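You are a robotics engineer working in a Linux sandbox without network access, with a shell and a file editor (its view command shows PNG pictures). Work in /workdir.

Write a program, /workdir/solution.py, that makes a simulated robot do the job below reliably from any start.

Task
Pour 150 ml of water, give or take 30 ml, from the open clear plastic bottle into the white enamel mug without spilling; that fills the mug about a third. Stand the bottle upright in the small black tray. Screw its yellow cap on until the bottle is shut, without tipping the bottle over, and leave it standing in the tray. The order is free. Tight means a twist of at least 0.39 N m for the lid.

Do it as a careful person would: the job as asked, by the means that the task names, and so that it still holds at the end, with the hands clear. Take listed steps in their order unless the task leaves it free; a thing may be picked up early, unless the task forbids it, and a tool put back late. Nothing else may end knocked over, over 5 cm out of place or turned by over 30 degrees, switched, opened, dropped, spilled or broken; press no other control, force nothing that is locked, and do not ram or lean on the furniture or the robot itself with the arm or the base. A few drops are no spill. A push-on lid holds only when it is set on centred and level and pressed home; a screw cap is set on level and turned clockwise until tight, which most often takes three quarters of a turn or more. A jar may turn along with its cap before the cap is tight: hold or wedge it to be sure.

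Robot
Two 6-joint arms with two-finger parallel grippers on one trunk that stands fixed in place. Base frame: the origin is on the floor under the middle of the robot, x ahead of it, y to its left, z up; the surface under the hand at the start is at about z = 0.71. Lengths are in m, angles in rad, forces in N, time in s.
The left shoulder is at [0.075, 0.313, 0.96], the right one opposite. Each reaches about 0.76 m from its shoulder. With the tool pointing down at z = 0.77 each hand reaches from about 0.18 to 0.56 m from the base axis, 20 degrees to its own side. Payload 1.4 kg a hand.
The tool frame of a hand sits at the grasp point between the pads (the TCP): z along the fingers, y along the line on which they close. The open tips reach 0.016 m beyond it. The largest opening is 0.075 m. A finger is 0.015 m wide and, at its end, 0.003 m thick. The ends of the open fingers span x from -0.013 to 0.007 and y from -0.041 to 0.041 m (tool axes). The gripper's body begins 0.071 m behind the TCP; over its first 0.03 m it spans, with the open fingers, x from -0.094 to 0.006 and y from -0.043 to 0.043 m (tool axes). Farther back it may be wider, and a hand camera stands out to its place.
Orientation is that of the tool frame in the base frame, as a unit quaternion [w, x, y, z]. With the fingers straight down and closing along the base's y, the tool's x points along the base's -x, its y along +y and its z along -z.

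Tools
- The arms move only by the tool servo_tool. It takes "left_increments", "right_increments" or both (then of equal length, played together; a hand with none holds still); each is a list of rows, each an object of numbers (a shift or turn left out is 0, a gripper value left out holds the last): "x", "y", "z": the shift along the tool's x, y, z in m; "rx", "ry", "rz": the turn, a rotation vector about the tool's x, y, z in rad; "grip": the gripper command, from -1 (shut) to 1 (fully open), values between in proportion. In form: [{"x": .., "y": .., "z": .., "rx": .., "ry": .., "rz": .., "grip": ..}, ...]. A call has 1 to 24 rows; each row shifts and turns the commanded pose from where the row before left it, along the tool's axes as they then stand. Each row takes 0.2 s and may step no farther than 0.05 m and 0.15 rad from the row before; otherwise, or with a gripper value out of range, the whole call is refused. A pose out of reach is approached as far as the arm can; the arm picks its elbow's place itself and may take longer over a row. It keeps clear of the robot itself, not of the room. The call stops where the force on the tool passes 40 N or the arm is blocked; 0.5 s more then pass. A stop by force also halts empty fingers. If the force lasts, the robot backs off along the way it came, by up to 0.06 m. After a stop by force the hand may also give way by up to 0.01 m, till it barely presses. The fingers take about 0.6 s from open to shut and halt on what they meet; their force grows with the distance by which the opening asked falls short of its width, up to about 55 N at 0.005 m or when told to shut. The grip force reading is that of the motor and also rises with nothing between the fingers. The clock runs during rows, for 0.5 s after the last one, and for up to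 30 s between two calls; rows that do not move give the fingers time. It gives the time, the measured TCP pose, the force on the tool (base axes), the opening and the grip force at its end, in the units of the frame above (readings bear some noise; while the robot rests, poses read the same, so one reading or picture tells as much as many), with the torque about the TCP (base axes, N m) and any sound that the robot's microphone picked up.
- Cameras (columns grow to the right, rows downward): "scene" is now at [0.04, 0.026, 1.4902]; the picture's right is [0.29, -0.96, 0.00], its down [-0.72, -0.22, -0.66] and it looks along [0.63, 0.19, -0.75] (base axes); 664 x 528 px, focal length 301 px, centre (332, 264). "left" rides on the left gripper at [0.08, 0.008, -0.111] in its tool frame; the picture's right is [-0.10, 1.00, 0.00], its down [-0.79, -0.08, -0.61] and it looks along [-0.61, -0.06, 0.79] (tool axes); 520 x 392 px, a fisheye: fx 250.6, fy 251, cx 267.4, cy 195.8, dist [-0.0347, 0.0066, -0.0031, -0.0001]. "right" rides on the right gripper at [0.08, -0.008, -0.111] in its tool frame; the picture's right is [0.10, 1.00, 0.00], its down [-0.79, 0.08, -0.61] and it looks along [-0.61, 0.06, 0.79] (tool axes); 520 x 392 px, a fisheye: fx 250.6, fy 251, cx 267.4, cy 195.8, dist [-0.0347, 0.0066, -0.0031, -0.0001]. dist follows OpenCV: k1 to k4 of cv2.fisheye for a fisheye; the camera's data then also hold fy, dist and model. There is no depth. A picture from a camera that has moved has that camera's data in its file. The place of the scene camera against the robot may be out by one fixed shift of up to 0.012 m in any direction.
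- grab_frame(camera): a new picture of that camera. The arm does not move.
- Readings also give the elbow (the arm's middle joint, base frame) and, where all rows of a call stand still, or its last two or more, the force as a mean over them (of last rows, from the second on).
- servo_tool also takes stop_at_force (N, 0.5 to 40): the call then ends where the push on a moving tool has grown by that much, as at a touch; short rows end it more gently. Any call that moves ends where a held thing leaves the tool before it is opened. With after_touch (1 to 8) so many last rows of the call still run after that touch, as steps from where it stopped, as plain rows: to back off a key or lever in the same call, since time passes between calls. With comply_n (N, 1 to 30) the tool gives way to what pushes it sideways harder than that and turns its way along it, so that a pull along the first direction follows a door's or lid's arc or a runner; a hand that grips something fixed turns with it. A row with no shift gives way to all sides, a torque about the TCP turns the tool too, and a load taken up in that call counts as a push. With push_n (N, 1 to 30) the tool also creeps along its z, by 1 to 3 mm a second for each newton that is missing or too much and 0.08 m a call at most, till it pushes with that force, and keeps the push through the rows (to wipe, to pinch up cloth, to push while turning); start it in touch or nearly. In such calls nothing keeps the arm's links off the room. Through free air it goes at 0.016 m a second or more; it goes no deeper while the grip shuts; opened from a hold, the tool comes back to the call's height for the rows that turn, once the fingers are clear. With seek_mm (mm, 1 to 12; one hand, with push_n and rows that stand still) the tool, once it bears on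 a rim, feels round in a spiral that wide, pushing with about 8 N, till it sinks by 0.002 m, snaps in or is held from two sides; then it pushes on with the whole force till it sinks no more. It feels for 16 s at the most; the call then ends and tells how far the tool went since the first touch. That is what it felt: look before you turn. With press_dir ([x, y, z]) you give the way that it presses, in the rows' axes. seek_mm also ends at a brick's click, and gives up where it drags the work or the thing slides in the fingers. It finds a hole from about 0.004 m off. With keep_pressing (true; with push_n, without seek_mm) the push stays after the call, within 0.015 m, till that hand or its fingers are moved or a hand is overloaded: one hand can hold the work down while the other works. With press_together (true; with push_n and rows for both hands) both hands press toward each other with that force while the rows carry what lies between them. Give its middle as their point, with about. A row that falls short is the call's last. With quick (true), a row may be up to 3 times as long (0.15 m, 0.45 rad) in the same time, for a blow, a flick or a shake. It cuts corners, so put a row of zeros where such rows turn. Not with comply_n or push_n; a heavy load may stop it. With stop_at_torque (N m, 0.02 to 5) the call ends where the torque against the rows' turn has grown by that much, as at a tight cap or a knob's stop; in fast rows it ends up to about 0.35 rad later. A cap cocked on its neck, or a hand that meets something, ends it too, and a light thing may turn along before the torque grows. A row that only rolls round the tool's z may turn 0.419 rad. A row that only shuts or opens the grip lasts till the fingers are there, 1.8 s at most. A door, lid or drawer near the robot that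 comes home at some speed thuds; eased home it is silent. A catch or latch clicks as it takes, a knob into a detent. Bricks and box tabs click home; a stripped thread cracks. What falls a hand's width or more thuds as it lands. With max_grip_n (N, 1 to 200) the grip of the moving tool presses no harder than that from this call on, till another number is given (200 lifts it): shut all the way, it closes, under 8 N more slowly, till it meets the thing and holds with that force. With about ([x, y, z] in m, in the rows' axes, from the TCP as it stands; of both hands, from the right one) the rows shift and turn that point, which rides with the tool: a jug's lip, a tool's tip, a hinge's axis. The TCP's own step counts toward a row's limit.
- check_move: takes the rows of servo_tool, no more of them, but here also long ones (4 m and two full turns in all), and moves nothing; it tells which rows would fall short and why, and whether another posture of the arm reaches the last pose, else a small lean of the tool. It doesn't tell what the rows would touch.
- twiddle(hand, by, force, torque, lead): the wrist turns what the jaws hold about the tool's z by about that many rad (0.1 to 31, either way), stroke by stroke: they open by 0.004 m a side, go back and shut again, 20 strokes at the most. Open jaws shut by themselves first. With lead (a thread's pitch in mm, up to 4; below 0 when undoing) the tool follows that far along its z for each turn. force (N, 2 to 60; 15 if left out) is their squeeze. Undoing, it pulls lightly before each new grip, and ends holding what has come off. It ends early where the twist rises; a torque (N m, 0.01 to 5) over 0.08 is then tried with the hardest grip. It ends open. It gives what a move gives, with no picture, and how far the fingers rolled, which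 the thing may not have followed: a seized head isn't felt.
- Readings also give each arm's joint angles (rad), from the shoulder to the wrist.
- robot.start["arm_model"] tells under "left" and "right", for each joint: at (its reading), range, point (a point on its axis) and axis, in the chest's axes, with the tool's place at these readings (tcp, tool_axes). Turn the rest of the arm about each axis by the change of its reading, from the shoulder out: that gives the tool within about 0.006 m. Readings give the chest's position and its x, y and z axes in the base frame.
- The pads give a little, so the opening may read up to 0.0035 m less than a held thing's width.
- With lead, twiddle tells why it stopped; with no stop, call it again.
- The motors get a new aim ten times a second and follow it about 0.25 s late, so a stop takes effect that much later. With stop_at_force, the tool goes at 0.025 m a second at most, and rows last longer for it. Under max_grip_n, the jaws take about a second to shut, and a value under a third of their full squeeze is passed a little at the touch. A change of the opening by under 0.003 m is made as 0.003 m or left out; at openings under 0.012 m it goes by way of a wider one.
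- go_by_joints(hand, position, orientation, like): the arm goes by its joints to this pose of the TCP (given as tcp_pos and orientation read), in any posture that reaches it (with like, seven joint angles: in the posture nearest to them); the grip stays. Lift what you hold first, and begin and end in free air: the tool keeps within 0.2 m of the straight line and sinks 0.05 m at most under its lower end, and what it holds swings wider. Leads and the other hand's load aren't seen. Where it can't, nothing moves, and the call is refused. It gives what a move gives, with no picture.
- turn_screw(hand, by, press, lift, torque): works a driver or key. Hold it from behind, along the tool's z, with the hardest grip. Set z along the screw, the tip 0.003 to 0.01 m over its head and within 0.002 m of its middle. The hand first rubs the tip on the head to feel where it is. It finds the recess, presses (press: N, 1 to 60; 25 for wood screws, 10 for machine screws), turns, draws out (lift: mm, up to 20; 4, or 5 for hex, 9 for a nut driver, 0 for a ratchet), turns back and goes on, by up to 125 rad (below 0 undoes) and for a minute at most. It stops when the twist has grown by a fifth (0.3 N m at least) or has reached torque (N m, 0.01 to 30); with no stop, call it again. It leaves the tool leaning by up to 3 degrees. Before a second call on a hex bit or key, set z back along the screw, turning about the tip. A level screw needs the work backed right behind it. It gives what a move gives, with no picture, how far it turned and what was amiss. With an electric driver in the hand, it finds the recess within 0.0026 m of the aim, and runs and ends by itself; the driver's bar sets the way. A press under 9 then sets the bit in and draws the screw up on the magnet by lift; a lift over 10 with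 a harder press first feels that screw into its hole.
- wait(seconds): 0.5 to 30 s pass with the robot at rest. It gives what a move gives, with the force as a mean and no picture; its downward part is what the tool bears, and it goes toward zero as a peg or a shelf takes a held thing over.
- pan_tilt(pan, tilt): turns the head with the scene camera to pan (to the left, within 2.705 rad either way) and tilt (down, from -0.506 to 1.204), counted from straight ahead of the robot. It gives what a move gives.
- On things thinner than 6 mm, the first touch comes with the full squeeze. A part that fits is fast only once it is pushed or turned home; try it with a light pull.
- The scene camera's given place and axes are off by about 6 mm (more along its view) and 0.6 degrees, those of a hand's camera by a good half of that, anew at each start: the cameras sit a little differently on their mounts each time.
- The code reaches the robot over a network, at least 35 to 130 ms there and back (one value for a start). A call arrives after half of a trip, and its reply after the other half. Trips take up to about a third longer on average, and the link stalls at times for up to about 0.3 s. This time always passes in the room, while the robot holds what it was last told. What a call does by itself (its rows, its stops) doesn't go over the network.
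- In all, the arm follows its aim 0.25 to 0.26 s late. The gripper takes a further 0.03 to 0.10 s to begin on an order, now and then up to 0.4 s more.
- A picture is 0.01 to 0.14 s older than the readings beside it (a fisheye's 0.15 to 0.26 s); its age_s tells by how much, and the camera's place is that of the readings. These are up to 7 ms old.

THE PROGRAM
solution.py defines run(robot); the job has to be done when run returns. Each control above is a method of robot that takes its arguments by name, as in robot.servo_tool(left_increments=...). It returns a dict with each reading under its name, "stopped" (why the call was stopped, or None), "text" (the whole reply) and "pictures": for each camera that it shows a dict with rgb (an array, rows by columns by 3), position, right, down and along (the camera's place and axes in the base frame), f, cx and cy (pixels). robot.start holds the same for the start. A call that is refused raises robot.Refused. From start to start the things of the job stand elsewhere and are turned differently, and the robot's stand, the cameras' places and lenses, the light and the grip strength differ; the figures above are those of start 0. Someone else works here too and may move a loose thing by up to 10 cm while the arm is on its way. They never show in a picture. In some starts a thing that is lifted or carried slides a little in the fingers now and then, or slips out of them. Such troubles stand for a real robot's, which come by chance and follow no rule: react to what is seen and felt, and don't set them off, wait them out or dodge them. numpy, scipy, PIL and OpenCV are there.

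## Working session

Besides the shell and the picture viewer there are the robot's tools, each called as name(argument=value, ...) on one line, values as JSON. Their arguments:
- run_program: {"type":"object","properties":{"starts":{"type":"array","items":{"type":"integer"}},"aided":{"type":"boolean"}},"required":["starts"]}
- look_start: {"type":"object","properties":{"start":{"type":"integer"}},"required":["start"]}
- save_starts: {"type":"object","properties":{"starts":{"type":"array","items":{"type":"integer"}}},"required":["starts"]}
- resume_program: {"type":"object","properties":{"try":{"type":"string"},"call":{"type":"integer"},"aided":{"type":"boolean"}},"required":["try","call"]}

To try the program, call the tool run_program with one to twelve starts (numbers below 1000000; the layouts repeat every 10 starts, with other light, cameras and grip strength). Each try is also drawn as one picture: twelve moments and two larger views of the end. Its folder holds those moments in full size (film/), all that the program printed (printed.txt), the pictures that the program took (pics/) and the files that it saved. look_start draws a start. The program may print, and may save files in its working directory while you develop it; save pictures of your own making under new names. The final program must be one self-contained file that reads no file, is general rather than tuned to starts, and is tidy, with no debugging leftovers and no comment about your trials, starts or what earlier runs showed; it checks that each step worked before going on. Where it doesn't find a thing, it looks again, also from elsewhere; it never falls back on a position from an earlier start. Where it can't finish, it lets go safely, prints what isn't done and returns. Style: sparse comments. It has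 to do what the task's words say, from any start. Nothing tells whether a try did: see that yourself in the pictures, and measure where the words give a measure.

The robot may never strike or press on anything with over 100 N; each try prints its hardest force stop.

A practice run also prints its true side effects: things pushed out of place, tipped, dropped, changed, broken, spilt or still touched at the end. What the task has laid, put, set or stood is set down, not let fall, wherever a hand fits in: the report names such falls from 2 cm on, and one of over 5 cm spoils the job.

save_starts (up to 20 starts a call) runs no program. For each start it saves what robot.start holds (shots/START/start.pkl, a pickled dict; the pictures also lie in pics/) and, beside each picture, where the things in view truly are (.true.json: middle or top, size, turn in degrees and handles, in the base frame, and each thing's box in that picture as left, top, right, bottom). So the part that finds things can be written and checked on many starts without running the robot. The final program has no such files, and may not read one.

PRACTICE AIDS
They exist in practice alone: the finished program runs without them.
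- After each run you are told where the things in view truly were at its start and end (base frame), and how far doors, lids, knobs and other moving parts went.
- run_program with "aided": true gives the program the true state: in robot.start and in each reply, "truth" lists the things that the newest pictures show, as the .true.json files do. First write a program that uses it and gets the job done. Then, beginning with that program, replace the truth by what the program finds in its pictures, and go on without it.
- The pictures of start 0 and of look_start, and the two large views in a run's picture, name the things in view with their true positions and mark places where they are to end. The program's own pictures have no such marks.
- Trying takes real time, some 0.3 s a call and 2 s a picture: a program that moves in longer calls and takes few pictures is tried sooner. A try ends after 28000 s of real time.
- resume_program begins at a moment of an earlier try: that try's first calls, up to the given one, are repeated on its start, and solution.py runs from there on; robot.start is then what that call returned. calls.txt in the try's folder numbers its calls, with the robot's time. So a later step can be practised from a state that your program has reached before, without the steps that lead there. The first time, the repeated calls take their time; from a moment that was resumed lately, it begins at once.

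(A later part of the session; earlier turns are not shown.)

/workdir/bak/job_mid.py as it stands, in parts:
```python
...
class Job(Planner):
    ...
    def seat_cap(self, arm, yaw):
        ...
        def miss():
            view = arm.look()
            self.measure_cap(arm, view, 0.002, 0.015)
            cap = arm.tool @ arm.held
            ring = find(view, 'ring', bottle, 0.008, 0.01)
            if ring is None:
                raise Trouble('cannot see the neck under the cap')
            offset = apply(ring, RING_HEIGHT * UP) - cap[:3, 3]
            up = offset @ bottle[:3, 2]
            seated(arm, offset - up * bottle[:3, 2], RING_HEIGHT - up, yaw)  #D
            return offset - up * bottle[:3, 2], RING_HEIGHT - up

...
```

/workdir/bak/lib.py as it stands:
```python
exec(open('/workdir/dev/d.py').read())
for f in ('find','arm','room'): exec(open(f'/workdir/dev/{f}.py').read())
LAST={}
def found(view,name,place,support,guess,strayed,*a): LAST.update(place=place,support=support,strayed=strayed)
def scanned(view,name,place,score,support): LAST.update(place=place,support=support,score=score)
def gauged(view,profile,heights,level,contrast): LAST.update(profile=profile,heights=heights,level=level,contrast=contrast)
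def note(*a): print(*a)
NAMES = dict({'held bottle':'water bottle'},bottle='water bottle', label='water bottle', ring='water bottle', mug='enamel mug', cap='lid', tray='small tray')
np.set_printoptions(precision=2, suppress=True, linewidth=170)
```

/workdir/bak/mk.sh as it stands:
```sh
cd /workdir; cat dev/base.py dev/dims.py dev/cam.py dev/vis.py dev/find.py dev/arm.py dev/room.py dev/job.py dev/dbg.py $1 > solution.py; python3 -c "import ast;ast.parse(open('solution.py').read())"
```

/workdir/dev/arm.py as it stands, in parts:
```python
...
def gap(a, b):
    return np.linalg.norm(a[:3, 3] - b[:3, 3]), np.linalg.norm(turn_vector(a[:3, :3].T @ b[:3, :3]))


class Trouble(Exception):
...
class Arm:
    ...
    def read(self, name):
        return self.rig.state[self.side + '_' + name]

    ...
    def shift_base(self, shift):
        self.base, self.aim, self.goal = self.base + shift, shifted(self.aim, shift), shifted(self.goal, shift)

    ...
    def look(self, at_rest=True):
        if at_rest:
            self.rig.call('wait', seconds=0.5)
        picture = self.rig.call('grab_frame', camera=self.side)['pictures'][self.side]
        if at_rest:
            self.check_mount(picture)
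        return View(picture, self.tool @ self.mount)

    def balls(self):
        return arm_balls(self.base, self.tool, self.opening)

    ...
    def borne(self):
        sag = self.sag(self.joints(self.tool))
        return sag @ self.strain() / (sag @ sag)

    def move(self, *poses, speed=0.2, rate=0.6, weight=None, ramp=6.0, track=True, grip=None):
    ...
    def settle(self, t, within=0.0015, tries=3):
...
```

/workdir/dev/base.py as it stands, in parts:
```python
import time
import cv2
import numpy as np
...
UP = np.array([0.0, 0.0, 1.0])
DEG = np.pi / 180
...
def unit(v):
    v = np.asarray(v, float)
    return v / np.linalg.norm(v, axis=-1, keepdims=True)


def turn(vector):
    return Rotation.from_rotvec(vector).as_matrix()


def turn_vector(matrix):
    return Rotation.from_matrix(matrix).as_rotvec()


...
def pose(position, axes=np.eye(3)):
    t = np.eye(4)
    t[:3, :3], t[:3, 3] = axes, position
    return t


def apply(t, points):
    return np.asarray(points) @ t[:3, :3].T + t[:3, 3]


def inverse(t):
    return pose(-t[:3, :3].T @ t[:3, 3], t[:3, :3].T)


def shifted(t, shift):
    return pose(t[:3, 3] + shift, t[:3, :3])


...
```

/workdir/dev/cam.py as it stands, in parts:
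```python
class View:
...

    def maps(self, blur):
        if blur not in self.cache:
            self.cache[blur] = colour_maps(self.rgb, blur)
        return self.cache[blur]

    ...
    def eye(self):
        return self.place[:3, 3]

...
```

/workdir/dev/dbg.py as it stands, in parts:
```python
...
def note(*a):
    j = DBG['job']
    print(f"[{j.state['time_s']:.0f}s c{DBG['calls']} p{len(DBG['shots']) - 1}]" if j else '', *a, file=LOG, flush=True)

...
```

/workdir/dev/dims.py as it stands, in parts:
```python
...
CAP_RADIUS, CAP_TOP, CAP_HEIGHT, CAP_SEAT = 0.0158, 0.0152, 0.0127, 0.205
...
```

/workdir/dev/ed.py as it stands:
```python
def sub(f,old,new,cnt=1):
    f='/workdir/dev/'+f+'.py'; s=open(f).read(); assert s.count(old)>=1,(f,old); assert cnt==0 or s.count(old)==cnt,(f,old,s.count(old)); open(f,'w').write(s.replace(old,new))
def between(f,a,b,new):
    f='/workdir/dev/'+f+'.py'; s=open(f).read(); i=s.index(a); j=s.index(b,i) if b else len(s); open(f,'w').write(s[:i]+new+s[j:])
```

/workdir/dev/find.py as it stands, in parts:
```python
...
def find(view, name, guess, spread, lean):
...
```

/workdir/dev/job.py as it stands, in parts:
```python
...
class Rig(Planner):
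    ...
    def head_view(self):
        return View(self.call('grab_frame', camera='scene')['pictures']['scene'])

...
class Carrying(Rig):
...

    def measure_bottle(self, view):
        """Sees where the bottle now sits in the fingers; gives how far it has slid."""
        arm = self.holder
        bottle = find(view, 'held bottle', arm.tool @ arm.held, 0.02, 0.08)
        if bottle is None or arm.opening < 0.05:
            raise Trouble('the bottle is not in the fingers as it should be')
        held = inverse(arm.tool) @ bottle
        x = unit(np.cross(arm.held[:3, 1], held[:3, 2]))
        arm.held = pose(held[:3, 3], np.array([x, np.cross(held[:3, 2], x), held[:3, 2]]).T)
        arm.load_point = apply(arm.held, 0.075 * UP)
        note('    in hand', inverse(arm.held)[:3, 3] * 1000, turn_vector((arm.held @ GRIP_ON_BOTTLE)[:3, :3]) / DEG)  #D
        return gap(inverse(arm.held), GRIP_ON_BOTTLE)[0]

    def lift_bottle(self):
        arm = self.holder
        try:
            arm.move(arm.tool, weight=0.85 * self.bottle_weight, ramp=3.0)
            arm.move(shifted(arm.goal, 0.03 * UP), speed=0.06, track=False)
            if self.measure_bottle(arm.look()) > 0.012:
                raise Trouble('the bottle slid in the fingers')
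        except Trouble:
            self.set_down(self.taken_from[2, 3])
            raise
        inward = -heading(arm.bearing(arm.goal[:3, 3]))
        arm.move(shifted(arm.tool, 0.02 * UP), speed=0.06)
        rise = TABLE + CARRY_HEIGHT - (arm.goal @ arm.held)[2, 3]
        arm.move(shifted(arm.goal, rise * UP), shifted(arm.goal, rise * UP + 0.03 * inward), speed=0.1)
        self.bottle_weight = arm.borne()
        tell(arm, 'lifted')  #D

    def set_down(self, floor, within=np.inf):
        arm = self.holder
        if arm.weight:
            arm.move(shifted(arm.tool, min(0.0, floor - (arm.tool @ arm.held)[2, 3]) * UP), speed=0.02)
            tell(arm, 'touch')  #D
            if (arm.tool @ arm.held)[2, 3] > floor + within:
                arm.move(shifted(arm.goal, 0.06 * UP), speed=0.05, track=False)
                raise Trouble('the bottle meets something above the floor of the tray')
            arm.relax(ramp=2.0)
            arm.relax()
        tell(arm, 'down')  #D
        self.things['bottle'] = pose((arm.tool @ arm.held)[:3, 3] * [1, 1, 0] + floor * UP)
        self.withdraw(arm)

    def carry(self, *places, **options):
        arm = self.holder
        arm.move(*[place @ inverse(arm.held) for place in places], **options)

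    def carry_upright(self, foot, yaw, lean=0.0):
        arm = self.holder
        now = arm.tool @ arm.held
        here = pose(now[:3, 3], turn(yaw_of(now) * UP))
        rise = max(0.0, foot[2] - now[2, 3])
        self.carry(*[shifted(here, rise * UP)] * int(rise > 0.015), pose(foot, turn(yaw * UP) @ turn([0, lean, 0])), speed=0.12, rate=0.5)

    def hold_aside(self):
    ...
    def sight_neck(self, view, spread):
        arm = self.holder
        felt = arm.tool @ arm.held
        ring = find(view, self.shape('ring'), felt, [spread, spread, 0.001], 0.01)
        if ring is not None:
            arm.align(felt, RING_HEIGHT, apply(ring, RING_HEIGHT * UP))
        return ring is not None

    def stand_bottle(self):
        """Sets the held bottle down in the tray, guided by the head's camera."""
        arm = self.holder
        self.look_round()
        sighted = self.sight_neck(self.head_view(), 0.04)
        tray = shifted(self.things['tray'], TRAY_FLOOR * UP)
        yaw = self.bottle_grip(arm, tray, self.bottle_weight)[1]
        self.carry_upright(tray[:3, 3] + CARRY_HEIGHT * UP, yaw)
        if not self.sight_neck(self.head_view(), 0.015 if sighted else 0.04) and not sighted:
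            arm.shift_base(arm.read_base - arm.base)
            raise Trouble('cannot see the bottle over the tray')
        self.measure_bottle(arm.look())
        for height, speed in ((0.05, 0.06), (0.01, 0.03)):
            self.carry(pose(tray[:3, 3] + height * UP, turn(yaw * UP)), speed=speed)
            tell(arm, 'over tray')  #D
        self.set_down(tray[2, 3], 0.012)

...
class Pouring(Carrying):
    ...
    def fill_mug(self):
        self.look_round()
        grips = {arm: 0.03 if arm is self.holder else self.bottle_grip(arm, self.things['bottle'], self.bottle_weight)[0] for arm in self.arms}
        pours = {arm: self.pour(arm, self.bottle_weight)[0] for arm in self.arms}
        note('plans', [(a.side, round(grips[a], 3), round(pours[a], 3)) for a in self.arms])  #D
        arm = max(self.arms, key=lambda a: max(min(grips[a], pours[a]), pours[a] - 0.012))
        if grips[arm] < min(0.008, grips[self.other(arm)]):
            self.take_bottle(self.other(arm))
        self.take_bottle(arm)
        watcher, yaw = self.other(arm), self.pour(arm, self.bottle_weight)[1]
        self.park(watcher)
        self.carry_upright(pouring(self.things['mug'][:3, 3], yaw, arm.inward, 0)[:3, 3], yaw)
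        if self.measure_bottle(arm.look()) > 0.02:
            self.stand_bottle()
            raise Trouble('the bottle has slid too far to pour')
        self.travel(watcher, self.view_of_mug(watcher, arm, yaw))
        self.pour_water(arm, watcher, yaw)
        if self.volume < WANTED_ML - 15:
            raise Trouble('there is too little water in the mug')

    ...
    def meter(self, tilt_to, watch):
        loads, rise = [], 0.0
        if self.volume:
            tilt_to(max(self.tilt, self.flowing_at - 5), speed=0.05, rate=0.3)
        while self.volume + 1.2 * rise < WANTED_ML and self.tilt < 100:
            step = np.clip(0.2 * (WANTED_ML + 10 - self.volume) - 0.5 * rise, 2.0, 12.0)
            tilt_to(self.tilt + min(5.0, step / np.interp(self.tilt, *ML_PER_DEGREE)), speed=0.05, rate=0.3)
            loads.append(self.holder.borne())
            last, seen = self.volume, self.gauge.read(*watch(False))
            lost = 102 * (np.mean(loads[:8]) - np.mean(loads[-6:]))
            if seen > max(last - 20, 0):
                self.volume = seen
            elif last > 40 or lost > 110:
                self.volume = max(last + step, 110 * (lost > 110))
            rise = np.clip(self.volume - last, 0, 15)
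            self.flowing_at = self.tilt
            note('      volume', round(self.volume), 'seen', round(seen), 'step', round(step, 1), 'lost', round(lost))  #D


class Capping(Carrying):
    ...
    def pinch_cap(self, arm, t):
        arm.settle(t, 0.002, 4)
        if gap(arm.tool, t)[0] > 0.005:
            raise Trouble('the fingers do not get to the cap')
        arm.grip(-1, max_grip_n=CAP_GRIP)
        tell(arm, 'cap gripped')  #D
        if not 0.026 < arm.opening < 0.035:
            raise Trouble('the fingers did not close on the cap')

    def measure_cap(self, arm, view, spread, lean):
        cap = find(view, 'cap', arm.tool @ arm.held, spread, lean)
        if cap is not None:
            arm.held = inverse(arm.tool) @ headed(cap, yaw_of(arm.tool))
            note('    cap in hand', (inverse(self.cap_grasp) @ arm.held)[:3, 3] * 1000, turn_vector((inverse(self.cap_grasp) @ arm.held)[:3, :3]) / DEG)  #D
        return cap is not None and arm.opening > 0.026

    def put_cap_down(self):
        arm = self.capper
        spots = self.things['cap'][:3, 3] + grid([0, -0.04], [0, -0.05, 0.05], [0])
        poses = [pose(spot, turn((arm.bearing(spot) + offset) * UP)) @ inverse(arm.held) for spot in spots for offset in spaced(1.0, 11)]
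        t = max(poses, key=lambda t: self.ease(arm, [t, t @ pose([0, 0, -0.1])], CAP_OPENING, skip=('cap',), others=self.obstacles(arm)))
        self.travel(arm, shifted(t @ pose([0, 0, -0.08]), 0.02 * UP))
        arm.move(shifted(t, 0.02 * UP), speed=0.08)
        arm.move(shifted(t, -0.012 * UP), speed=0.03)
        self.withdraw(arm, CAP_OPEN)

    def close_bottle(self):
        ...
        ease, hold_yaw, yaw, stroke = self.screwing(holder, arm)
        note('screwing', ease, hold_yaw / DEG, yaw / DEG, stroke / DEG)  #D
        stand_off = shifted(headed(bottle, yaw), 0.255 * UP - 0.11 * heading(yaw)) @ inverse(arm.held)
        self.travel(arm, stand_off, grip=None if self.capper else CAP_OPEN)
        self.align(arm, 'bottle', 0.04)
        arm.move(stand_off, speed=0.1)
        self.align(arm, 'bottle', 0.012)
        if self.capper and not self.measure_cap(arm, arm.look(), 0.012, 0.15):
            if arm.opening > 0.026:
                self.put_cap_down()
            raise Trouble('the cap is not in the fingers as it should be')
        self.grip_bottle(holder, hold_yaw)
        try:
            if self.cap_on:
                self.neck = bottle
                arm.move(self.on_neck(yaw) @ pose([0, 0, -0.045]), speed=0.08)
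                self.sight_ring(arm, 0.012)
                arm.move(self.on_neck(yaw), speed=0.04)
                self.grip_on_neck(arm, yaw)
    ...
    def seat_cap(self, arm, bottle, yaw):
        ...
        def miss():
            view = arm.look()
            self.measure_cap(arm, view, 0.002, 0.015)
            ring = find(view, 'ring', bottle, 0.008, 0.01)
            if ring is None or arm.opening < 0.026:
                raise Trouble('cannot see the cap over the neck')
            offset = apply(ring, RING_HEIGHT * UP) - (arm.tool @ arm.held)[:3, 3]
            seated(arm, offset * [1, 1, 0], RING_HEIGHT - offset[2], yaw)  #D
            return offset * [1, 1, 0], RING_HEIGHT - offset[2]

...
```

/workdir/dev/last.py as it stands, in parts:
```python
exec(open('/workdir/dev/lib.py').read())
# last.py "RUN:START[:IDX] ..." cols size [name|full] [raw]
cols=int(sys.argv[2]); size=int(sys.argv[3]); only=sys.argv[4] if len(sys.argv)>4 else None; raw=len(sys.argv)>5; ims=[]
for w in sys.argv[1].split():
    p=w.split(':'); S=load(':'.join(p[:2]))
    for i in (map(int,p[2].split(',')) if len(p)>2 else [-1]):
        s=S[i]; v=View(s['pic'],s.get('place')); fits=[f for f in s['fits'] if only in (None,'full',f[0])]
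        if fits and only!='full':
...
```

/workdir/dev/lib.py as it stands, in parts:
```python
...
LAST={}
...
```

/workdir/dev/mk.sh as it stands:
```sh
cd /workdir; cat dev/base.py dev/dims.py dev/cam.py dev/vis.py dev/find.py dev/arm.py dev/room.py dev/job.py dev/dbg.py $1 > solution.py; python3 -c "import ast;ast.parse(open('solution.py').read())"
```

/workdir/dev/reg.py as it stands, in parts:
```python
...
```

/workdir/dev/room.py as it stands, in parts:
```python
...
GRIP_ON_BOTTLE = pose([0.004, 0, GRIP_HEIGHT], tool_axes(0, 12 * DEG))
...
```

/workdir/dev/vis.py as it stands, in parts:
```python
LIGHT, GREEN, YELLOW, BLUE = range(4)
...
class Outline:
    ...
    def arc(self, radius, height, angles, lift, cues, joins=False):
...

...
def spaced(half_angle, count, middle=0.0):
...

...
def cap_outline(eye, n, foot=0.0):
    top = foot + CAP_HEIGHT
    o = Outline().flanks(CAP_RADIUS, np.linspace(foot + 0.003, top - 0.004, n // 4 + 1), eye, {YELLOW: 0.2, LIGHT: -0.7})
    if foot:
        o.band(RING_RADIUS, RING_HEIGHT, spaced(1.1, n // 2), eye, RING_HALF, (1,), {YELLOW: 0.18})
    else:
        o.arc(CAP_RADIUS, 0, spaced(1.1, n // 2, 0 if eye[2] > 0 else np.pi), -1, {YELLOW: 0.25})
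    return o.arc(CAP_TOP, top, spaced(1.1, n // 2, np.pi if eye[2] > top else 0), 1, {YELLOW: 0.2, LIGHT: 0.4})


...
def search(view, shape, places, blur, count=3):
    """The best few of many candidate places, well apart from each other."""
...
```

```bash
cd /workdir && grep -h "settle\|cap gripped" runs/027_start[15]/log.txt | cut -c1-200 | sed 's/  */ /g' | tail -50
```

```text
[340s c274 p77] settle 1.5 [-2.01 1.59 -6.67 9.19 -1.37 -0.52] lead [ 2.67 10.29 6.53 -5.64 6.14 2.23] lag [ 3. 9. 7.5 -7. 7. 1.69]
[342s c275 p77] cap gripped left [526.23 21.47 933.27] err [-0.11 1.83 -2.5 ] W -0.13 lead 8 w 0.0304 ('true', [0.527, 0.015, 0.821], 0)
[355s c287 p78] settle 2.1 [ 1.85 -4.73 9.45 -1.52 -3.07 0.79] lead [-1.4 9.94 -5.77 7.61 4.08 -4.42] lag [-3. 9. -7.5 7. 7. -5. ]
[356s c288 p78] settle 2.0 [-1. -3.34 7.98 -0.32 0.64 -0.95] lead [ 3.55 -11.43 17.15 -0.34 -9.19 -1.43] lag [ 3. -9. 7.5 -0.61 -7. -1.05]
[357s c289 p78] settle 1.9 [ 2.08 -3.11 0.43 -1.59 -1.03 1.31] lead [ 0.61 -14.47 17.34 -3.55 -6.98 -4.07] lag [-2.01 -9. 7.5 -2.22 -3.82 -5. ]
[358s c290 p78] settle 3.0 [-1.47 -3.22 -3.8 1.79 1.32 0.93] lead [ 4.12 -17.64 13.44 -6.52 -8.81 3.39] lag [ 3. -9. 7.5 -7. -7. 1.54]
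[359s c291 p78] settle 1.9 [ 0.96 -2.38 -0.2 -1.53 3.47 -2.56] lead [ -0.94 -19.91 -1.84 0.87 1.27 4.27] lag [-3. -9. -7.5 1.93 -0.41 5. ] end
[361s c292 p78] cap gripped left [524.75 21.05 934.75] err [-0.67 0.6 -1.43] W 0.44 lead 10 w 0.0304 ('true', [0.527, 0.015, 0.821], 0)
[25s c12 p2] settle 0.7 [-0.02 4.18 -3.36 -2.32 1.1 6.62] lead [ 3.54 10.82 -11.34 0.57 -4.03 7.82] lag [ 3. 9. -7.5 -7. -7. 5. ]
[85s c53 p12] settle 1.4 [ 3.15 2.1 -8.23 7.79 -8.59 4.71] lead [ -0.38 14.01 -16.29 2.47 -3.12 0.58] lag [-3. 9. -7.5 -7. 7. -5. ]
[86s c54 p12] settle 0.6 [-1.82 -2.46 4.14 0.32 8.84 -4.13] lead [ 3.73 11.41 -11.9 16.53 -7.99 6.29] lag [ 3. 9. -7.5 7. -7. 5. ]
[89s c57 p13] settle 3.6 [-6.56 -8.79 5.58 19.29 5.77 9.16] lead [-2.84 16.74 -9.04 2.44 2.56 -8.31] lag [-3. 9. -7.5 7. 7. -5. ]
[90s c58 p13] settle 2.8 [-0.21 -7.3 0.6 5.92 -2.07 6.44] lead [-3.07 -9.04 6.66 8.64 0.76 8.34] lag [-3. -9. 7.5 7. 7. 5. ]
[91s c59 p13] settle 5.1 [ 1.34 -5.64 -1.39 -6.39 3.22 -3.35] lead [ -1.73 -14.68 5.29 2.21 -6.23 4.91] lag [-3. -9. 7.5 7. -3.37 5. ]
[92s c60 p13] settle 1.1 [-1.06 -1.14 -1.36 8.3 -3.72 5.74] lead [ 3.19 -15.7 -2.97 -3.39 0.48 0.65] lag [ 3. -9. 0.55 -7. 7. -5. ] end
[127s c83 p18] settle 5.1 [-1.65 8.82 5.26 -8.08 3.13 9.9 ] lead [-3.55 14.64 -0.16 -7.98 4.68 7.53] lag [ 3. 9. -7.5 -7. -7. 5. ]
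[128s c84 p18] settle 1.8 [ 3.18 -6.75 -0.73 11.42 -12.14 -9.87] lead [-6.16 7.71 13.87 3.47 6.17 -2.42] lag [-3. 9. 7.5 -7. 7. 5. ]
[128s c85 p18] settle 7.4 [ -0.47 -3.68 -5.41 -18.06 2.7 11.42] lead [ -0.51 -13.92 4.54 -1. -5.1 -0.71] lag [ 3. -9. 3.83 7. -7. -5. ]
[129s c86 p18] settle 1.6 [-0.65 -2.88 0.52 13.47 3.3 -3.71] lead [ -3.32 -16.52 -6.32 -1.06 11.57 5.33] lag [ 0.63 -9. -7.5 -7. 6.48 5. ] end
[132s c89 p19] settle 3.9 [ 2.4 -6.1 1.85 31.82 -5.71 -13.37] lead [ 2.69 7.22 1.16 13.6 -6.46 4.44] lag [ 3. 9. -7.5 7. -7. 5. ]
[133s c90 p19] settle 3.3 [ -2.58 -3.78 3.28 -11.89 8.36 3.45] lead [ 0.15 -14.38 12.83 1.04 1.84 -2.06] lag [ 3. -9. 1.76 7. -7. -5. ]
[134s c91 p19] settle 3.1 [ 2.45 -1.84 -5.2 1.81 -6.05 -6.5 ] lead [ -3.3 -16.01 12.94 -10.92 9.45 1.32] lag [-3. -9. 7.5 -7. 7. 5. ]
[135s c92 p19] settle 1.3 [-2.38 -0.9 -1.28 -0.96 8.15 4.99] lead [ 0.33 -16.77 -3.45 -2.77 3.55 -3.61] lag [ 3. -9. -7.5 2.03 -7. -5. ] end
[167s c111 p23] settle 1.1 [-0.73 -2.89 1.44 9.59 0.38 -5.16] lead [ 2.98 8.12 -6.88 -1.6 -5.63 4.27] lag [ 3. 9. -7.5 -7. -7. 5. ]
[309s c247 p75] settle 0.9 [-0.07 -3.88 9.27 -5.21 3.75 -1.38] lead [ 2.43 9.17 1.8 5.21 -3.53 4.27] lag [ 3. 9. -7.5 7. -7. 5. ]
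[311s c248 p75] cap gripped right [667.68 -17.36 736.24] err [ 2.02 -0.08 2.17] W 0.77 lead 13 w 0.0305 ('true', [0.518, 0.038, 0.82], 0)
[347s c271 p82] settle 0.7 [ 1.4 -1.78 1.98 2.07 -4.29 5.06] lead [-1.48 0.99 -3.35 17.72 -0.7 -0.36] lag [-3. 9. -7.5 7. 7. -5. ]
[429s c351 p101] settle 3.3 [ 2.58 2.44 2.87 3.3 1.08 -1.53] lead [-2.53 7.93 0.09 10.34 9.12 -8.75] lag [-3. 9. -7.5 7. 7. -5. ]
[431s c352 p101] settle 5.6 [ -2.1 0.74 -13.46 -3.17 -2.86 4.54] lead [ 1.37 8.69 0.88 7.13 6.24 -4.17] lag [ 3. 9. 6.84 7. 7. -5. ]
[432s c353 p101] settle 3.6 [ 3.22 -0.11 -2.86 12.97 6.14 -5.79] lead [ -1.34 8.59 -16.06 6.09 -1.59 0.01] lag [-3. 9. -7.5 -7. -7. 5. ]
[432s c354 p101] settle 2.4 [ -1.31 -3.76 14.55 -15.3 -4.5 1.35] lead [ 3.28 4.28 -1.14 4.24 7.69 -8.42] lag [ 3. 8.44 -7.5 7. 7. -5. ]
[433s c355 p101] settle 4.2 [ 2.15 -3.55 -7.43 8.04 2.51 1.99] lead [ -0.59 -16.5 6.11 -1.58 -3.83 0.5 ] lag [-3. -9. 7.5 -7. -7. 1.76] end
[434s c356 p101] cap gripped right [526.15 25.09 931.66] err [ 1.51 -2.28 -4.15] W 0.40 lead 21 w 0.0306 ('true', [0.519, 0.038, 0.821], 0)
[447s c368 p102] settle 2.9 [ 0.43 2.25 4.74 -0.99 -1.23 2.44] lead [-1.74 10.23 -4.2 7.97 5.37 -1.69] lag [-3. 9. -7.5 7. 7. -5. ]
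[448s c369 p102] settle 1.3 [ -0.11 -8.66 12.81 -11.26 0.14 -5.88] lead [ 0.28 1.55 23.56 -8.26 -0.6 2.38] lag [-0.85 9. 7.5 2.05 0.87 5. ]
[449s c370 p102] cap gripped right [523.84 26.71 932.23] err [-1.2 -0.42 -2.74] W 0.42 lead 18 w 0.0304 ('true', [0.519, 0.037, 0.821], 1)
[463s c382 p103] settle 4.0 [ 1.61 -10.69 30.14 -15.62 -0.82 1.4 ] lead [-3.09 4.57 9.16 -0.39 7.02 -5.39] lag [-3. 9. -7.5 7. 7. -5. ]
[464s c383 p103] settle 3.7 [-1.45 -9.19 3.53 1.15 -1.79 0.59] lead [ 1.47 -22.2 26.11 -12.53 1.12 2.21] lag [ 3. -9. 7.5 -7. 2.9 1.98]
[464s c384 p103] settle 4.7 [ 0.65 -3.98 -7.7 4.17 4.24 -5.16] lead [ -3.84 -25.77 17.84 -2.42 -3.54 -0.01] lag [-3. -9. 7.5 -1.23 -6.06 4.92]
[465s c385 p103] settle 3.0 [-1.5 6.41 -1.92 -5.89 -2.54 6.96] lead [ -2.09 -18.94 0.66 -0.06 6.91 -2.85] lag [ 0.23 -9. -7.5 7. 7. -5. ]
[466s c386 p103] settle 6.5 [ 3.2 4.64 10.55 -1.56 4.39 -2.87] lead [ -2.06 3.93 11.02 -15.46 -1.41 4.23] lag [-3. 9. -7.5 -7. -5.72 5. ] end
[514s c413 p108] settle 1.9 [ 2.67 -2.1 4.41 0.95 -8.71 -3.23] lead [-0.84 -0.54 -2.9 16.41 -5.46 -5.81] lag [-3. 9. -7.5 7. 7. -5. ]
[515s c414 p108] settle 2.5 [-4.09 -1.07 -0.83 -6.57 12.49 2.44] lead [ 1. -11.84 11.14 9.57 -6.62 -3.35] lag [ 3. -1.5 7.5 7. -7. -5. ]
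[515s c415 p108] settle 1.6 [ 1.37 1.97 -1.18 4.06 -7.93 -3.06] lead [ -3.55 -14.82 5.68 -0.48 -0.57 3.53] lag [-3. -6.87 3.36 -7. 7. 5. ]
[516s c416 p108] settle 1.6 [-3.13 0.54 -2.31 -2.85 3.7 6.08] lead [ -0.66 -4.24 -2.58 10.51 -10.67 -0.36] lag [ 3. 2.96 -2.53 7. -7. -5. ] end
[526s c426 p111] settle 1.0 [ 0.54 -5.93 9.98 -9.23 1.83 3.01] lead [ 6.38 2.71 9.41 -21.18 -3.73 10.47] lag [ 3. 9. -7.5 -7. -7. 5. ]
[528s c427 p111] cap gripped right [523.57 32.35 936.04] err [2.6 0.63 0.98] W 0.59 lead 17 w 0.0305 ('true', [0.519, 0.036, 0.821], 0)
[541s c439 p112] settle 4.3 [-6.83 -7.71 16.18 -1.6 6.17 -4.64] lead [-2.27 7.83 -0.74 5.59 8.53 -3.1 ] lag [-3. 9. -7.5 7. 7. -5. ]
[542s c440 p112] settle 1.6 [-1.72 -8.26 11.26 -6.14 1.59 -1.72] lead [ -4.03 -18.38 25.17 -8.45 10.04 -4.92] lag [-3. -9. 7.5 -0.98 7. -5. ]
[544s c441 p112] cap gripped right [522.14 26.25 930.1 ] err [-0.92 -0.54 -5.7 ] W 0.25 lead 20 w 0.0305 ('true', [0.518, 0.034, 0.821], 1)
```

```bash
cd /workdir && grep -v "level\|mount\|  mug\|tilt\|volume\|scan\|settle" runs/027_start9/log.txt | cut -c1-150 | grep -B6 -m2 "cannot see the bottle over" | grep "ring\|in hand"; grep "cap in hand" runs/027_start6/log.txt | head -3;  python3 dev/last.py "027:6:56,57,69,70" 4 330 cap; cp dev/m0.png dev/m1.png; grep -n "ring" runs/027_start9/log.txt | sed -n 5,9p | cut -c1-120
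```

```text
[206s c178 p60]     in hand [ 18.68   0.07 113.05] [-0.29 -4.65  0.53]
[212s c183 p62]     in hand [ 18.8    0.06 112.92] [-0.27 -4.85  0.45]
[214s c186 p64]   ring [ 464.91 -222.62 1036.23] moved [5.84 1.5  0.01] sup [0.23] stray 0.1
[218s c188 p65]   ring [ 551.49   -0.98 1013.34] moved [43.08  8.35  0.03] sup [0.13] stray 1.1
[223s c191 p66]     in hand [ 24.53  -0.17 115.99] [-0.27 -5.5   0.49]
[229s c196 p68]     in hand [ 24.47  -0.08 116.08] [-0.29 -5.39  0.55]
[231s c199 p70]   ring [ 472.12 -206.45 1038.41] moved [26.91 22.78  0.01] sup [0.19] stray 0.7
[236s c201 p71]   ring [ 559.14    0.02 1016.69] moved [50.06  9.07  0.03] sup [0.13] stray 1.3
[322s c243 p76]     cap in hand [-0.63 -0.49 -0.78] [-2.19 -0.46 -0.02]
[344s c255 p80]     cap in hand [-1.65 -0.63 -0.72] [-0.88 -0.11  0.01]
[367s c273 p84]     cap in hand [-1.58 -0.72 -0.72] [-1.01 -0.08 -0.  ]
221:[214s c186 p64]   ring [ 464.91 -222.62 1036.23] moved [5.84 1.5  0.01] sup [0.23] stray 0.1
222:[218s c188 p65]   ring [ 551.49   -0.98 1013.34] moved [43.08  8.35  0.03] sup [0.13] stray 1.1
234:[231s c199 p70]   ring [ 472.12 -206.45 1038.41] moved [26.91 22.78  0.01] sup [0.19] stray 0.7
235:[236s c201 p71]   ring [ 559.14    0.02 1016.69] moved [50.06  9.07  0.03] sup [0.13] stray 1.3
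247:[248s c212 p76]   ring [ 475.71 -222.27 1038.43] moved [31.35  5.94  0.03] sup [0.22] stray 0.8
```

View /workdir/dev/m1.png

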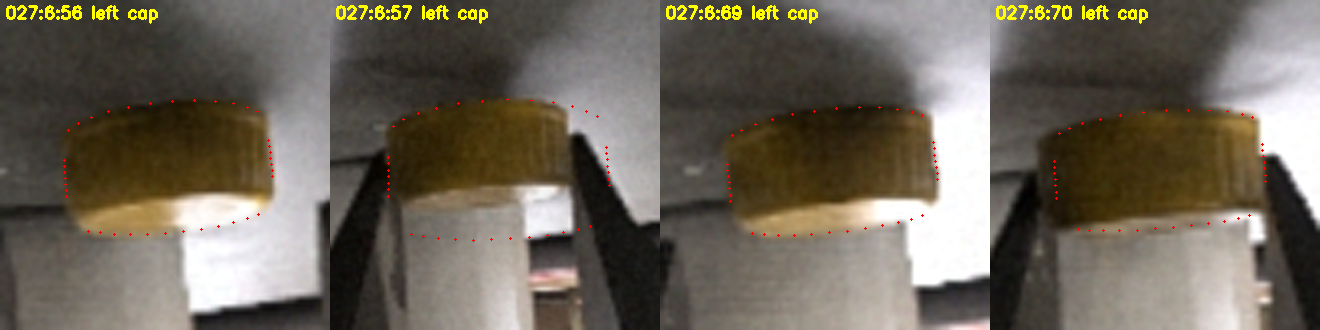

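```bash
cd /workdir && cat > dev/slides.py <<'EOF'
import sys,re,glob
for d in sys.argv[1:]:
    last=None; out=[]
    for l in open(d+'/log.txt'):
        if '] gripped' in l: last=None; out.append('|')
        m=re.search(r'\[(\d+)s.*\]     in hand \[(.*?)\] \[(.*?)\]',l)
        if m:
            v=[float(x) for x in m.group(2).split()]; r=[float(x) for x in m.group(3).split()]
            if last is None or max(abs(a-b) for a,b in zip(v,last))>2: out.append(f"{m.group(1)}s({v[0]:.0f},{v[2]:.0f},{r[1]:.0f}°)"); last=v
    print(d[5:],' '.join(out))
EOF
python3 dev/slides.py runs/026_* runs/027_*
```

```text
026_start1 | 34s(4,108,1°) | 97s(4,108,2°) | |
026_start2 | 34s(5,106,1°) 71s(5,111,1°) 108s(5,117,-1°) 143s(5,124,-1°) 154s(6,127,-1°)
026_start5 | 35s(4,108,1°) 42s(4,110,-0°) 50s(5,112,-0°) | 92s(4,107,1°) 100s(8,110,1°) | | |
026_start6 | 37s(5,109,2°) 44s(3,114,-1°)
026_start8 | 33s(4,108,1°) | 89s(3,106,1°) |
026_start9 | 53s(5,109,1°) | 116s(3,106,0°) 137s(5,108,-0°) 199s(11,108,-4°) 214s(15,109,-5°) | |
027_start1 | 37s(3,107,1°) | 102s(3,106,1°) |
027_start2 | | | 116s(6,107,1°) 123s(6,114,-2°) | 180s(3,107,2°) |
027_start5 | 34s(3,107,1°) 48s(4,109,0°) | 99s(5,108,-0°) | | 176s(4,107,1°) 254s(6,119,0°) | |
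027_start6 | 34s(5,110,2°) | 178s(3,106,0°) 186s(4,117,0°) |
027_start9 | 39s(5,111,0°) 65s(6,116,-1°) | 133s(4,108,1°) 139s(8,111,1°) 206s(19,113,-5°) 223s(25,116,-6°) 240s(28,119,-4°) 257s(33,128,0°) 292s(34,131,3°) 298s(34,135,5°) 309s(36,140,2°)
```

```bash
cd /workdir && python3 - <<'EOF'
exec(open('/workdir/dev/ed.py').read())
sub('vis',"eye, {YELLOW: 0.2, LIGHT: -0.7})","eye, {YELLOW: 0.17})")
sub('vis',"""    return o.arc(CAP_TOP, top, spaced(1.1, n // 2, np.pi if eye[2] > top else 0), 1, {YELLOW: 0.2, LIGHT: 0.4})
""","""    o.arc(CAP_TOP, top, spaced(1.1, n // 2, np.pi if eye[2] > top else 0), 1, {YELLOW: 0.2})
    if 0 < eye[2] - top < 0.5 * np.hypot(*eye[:2]):
        o.arc(CAP_TOP, top, spaced(0.9, n // 3), 1, {YELLOW: 0.3, LIGHT: -0.4}, joins=True)
    return o
""")
sub('cam',"""    def maps(self, blur):""","""    def within(self, frame):
        view = copy.copy(self)
        view.place = inverse(frame) @ self.place
        return view

    def maps(self, blur):""")
sub('base',"import time\n","import copy\nimport time  #D\n")
sub('arm',"""    def balls(self):""","""    def see_held(self, view, name, spread, lean):
        \"\"\"Sees where the held thing now sits; it can only slide along the pads and turn between them.\"\"\"
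        held = find(view.within(self.tool), name, self.held, [spread, 0.002, spread], [0.012, lean, 0.012])
        if held is not None:
            x = unit(np.cross([0, 1, 0], held[:3, 2]))
            self.held = pose(held[:3, 3], np.array([x, np.cross(held[:3, 2], x), held[:3, 2]]).T)
        return held is not None

    def balls(self):""")
between('job',"    def measure_bottle(","    def lift_bottle","""    def measure_bottle(self, view):
        \"\"\"Gives how far the bottle has slid in the fingers.\"\"\"
        arm = self.holder
        if arm.opening < 0.05:
            raise Trouble('the bottle has left the fingers')
        if not any(arm.see_held(view, 'held bottle', spread, 0.08) for spread in (0.012, 0.025)):
            return np.inf
        arm.load_point = apply(arm.held, 0.075 * UP)
        note('    in hand', inverse(arm.held)[:3, 3] * 1000, turn_vector((arm.held @ GRIP_ON_BOTTLE)[:3, :3]) / DEG)  #D
        return gap(inverse(arm.held), GRIP_ON_BOTTLE)[0]

""")
between('job',"    def measure_cap(","    def put_cap_down","""    def measure_cap(self, arm, view, spread, lean):
        if arm.opening < 0.026:
            raise Trouble('the cap has left the fingers')
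        seen = arm.see_held(view, 'cap', spread, lean)
        note('    cap in hand', seen, (inverse(self.cap_grasp) @ arm.held)[:3, 3] * 1000, turn_vector((inverse(self.cap_grasp) @ arm.held)[:3, :3]) / DEG)  #D
        return seen

""")
sub('job',"""            if arm.opening > 0.026:
                self.put_cap_down()
            raise Trouble('the cap is not in the fingers as it should be')""","""            self.put_cap_down()
            raise Trouble('the cap has slid in the fingers')""")
sub('job',"if ring is None or arm.opening < 0.026:","if ring is None:")
sub('job',"""            if (arm.tool @ arm.held)[2, 3] > floor + within:
                arm.move(shifted(arm.goal, 0.06 * UP), speed=0.05, track=False)
""","""            if (arm.tool @ arm.held)[2, 3] > floor + within:
                self.measure_bottle(arm.look())
            if (arm.tool @ arm.held)[2, 3] > floor + within:
                arm.move(shifted(arm.goal, 0.06 * UP), speed=0.05, track=False)
                arm.shift_base(arm.read_base - arm.base)
""")
sub('job',"self.set_down(tray[2, 3], 0.012)","self.set_down(tray[2, 3], 0.016)")
sub('job',"""        if not self.sight_neck(self.head_view(), 0.015 if sighted else 0.04) and not sighted:
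            arm.shift_base(arm.read_base - arm.base)
            raise Trouble('cannot see the bottle over the tray')
        self.measure_bottle(arm.look())
""","""        self.measure_bottle(arm.look())
        self.sight_neck(self.head_view(), 0.015 if sighted else 0.03)
""")
sub('job',"""        rise = max(0.0, foot[2] - now[2, 3])
        self.carry(*[shifted(here, rise * UP)] * int(rise > 0.015), pose(foot, turn(yaw * UP) @ turn([0, lean, 0])), speed=0.12, rate=0.5)
""","""        there, rise = pose(foot, turn(yaw * UP) @ turn([0, lean, 0])), foot[2] - now[2, 3]
        if gap(now, there)[0] > 0.015:
            self.carry(*[shifted(here, rise * UP)] * int(rise > 0.015), there, speed=0.12, rate=0.5)
""")
sub('job',"if self.measure_bottle(arm.look()) > 0.02:","if self.measure_bottle(arm.look()) > 0.015:")
sub('job',"""            loads.append(self.holder.borne())
""","""            loads.append(self.holder.borne())
            if len(loads) % 4 == 0:
                self.measure_bottle(self.holder.look(False))
""")
sub('job',"""        arm.settle(t, 0.002, 4)
        if gap(arm.tool, t)[0] > 0.005:""","""        arm.settle(t, 0.0035, 5)
        if gap(arm.tool, t)[0] > 0.006:""")
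EOF
sh dev/mk.sh;  python3 dev/reg.py "027:6 026:6 027:1 027:5 027:2 026:9 024:7 024:4 023:3" "cap" 1.5 | cut -c1-170 | grep -v "sp 0.006" | tail -40
```

```text
027:6 57 cap sp 0.012 d [  3.45 -20.2   -6.49] old [0.48 0.55 0.25] new [0.77 0.68 0.38] True 0.17s
027:6 70 cap sp 0.012 d [-4.03 13.03  2.83] old [0.42 0.66 0.05] new [0.54 0.55 0.38] True 0.16s
027:6 80 cap sp 0.012 d [ 0.19 -0.02 -0.75] old [0.97 0.98 0.83] new [1.   0.99 0.25] True 0.18s
027:6 84 cap sp 0.002 d [ 0.03 -0.   -0.04] old [0.99 0.97 0.9 ] new [1.   0.97 0.33] True 0.05s
027:6 86 cap sp 0.002 d [ 0.03 -0.   -0.03] old [0.97 0.85 0.93] new [0.99 0.85 0.35] True 0.06s
026:6 49 cap sp 0.02 d [-0.38  1.73  1.11] old [0.77 0.91 0.59] new [1.   0.99 0.79] True 0.16s
026:6 50 cap sp 0.012 d [-0.32  1.53  0.47] old [0.29 0.67 0.19] new [0.78 0.84 0.62] True 0.17s
026:6 52 cap sp 0.04 d [-0.33  1.54  1.01] old [0.71 0.85 0.62] new [1.   0.97 0.82] True 0.16s
026:6 56 cap sp 0.04 d [-0.41  1.7   1.  ] old [0.76 0.91 0.57] new [1.   1.   0.77] True 0.16s
026:6 60 cap sp 0.04 d [-0.4   1.88  1.16] old [0.8  0.92 0.62] new [1.   0.99 0.81] True 0.17s
027:1 67 cap sp 0.012 d [-0.05  0.02 -0.04] old [1.   0.78 0.52] new [1.   0.78 0.33] True 0.16s
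027:1 71 cap sp 0.002 d [ 0.05 -0.01 -0.05] old [1.   0.92 0.48] new [1.   0.92 0.33] True 0.05s
027:1 72 cap sp 0.002 d [ 0.03  0.   -0.04] old [1.   0.76 0.52] new [1.   0.76 0.35] True 0.05s
024:7 68 cap sp 0.002 d [ 0.63 -1.09 -0.27] old [0.58 0.78 0.22] new [0.92 0.94 0.31] True 0.05s
024:7 69 cap sp 0.002 d [-0.41  1.44  0.48] old [0.49 0.81 0.  ] new [0.59 0.94 0.28] True 0.05s
024:7 72 cap sp 0.002 d [ 0.05 -0.19  0.14] old [0.66 0.61 0.17] new [0.97 0.78 0.3 ] True 0.05s
024:4 55 cap sp 0.008 d [-0.06 -0.03  0.  ] old [0.98 0.89 0.01] new [1.   0.96 0.11] True 0.05s
133 [0.79 0.83 0.1  1.  ]
```

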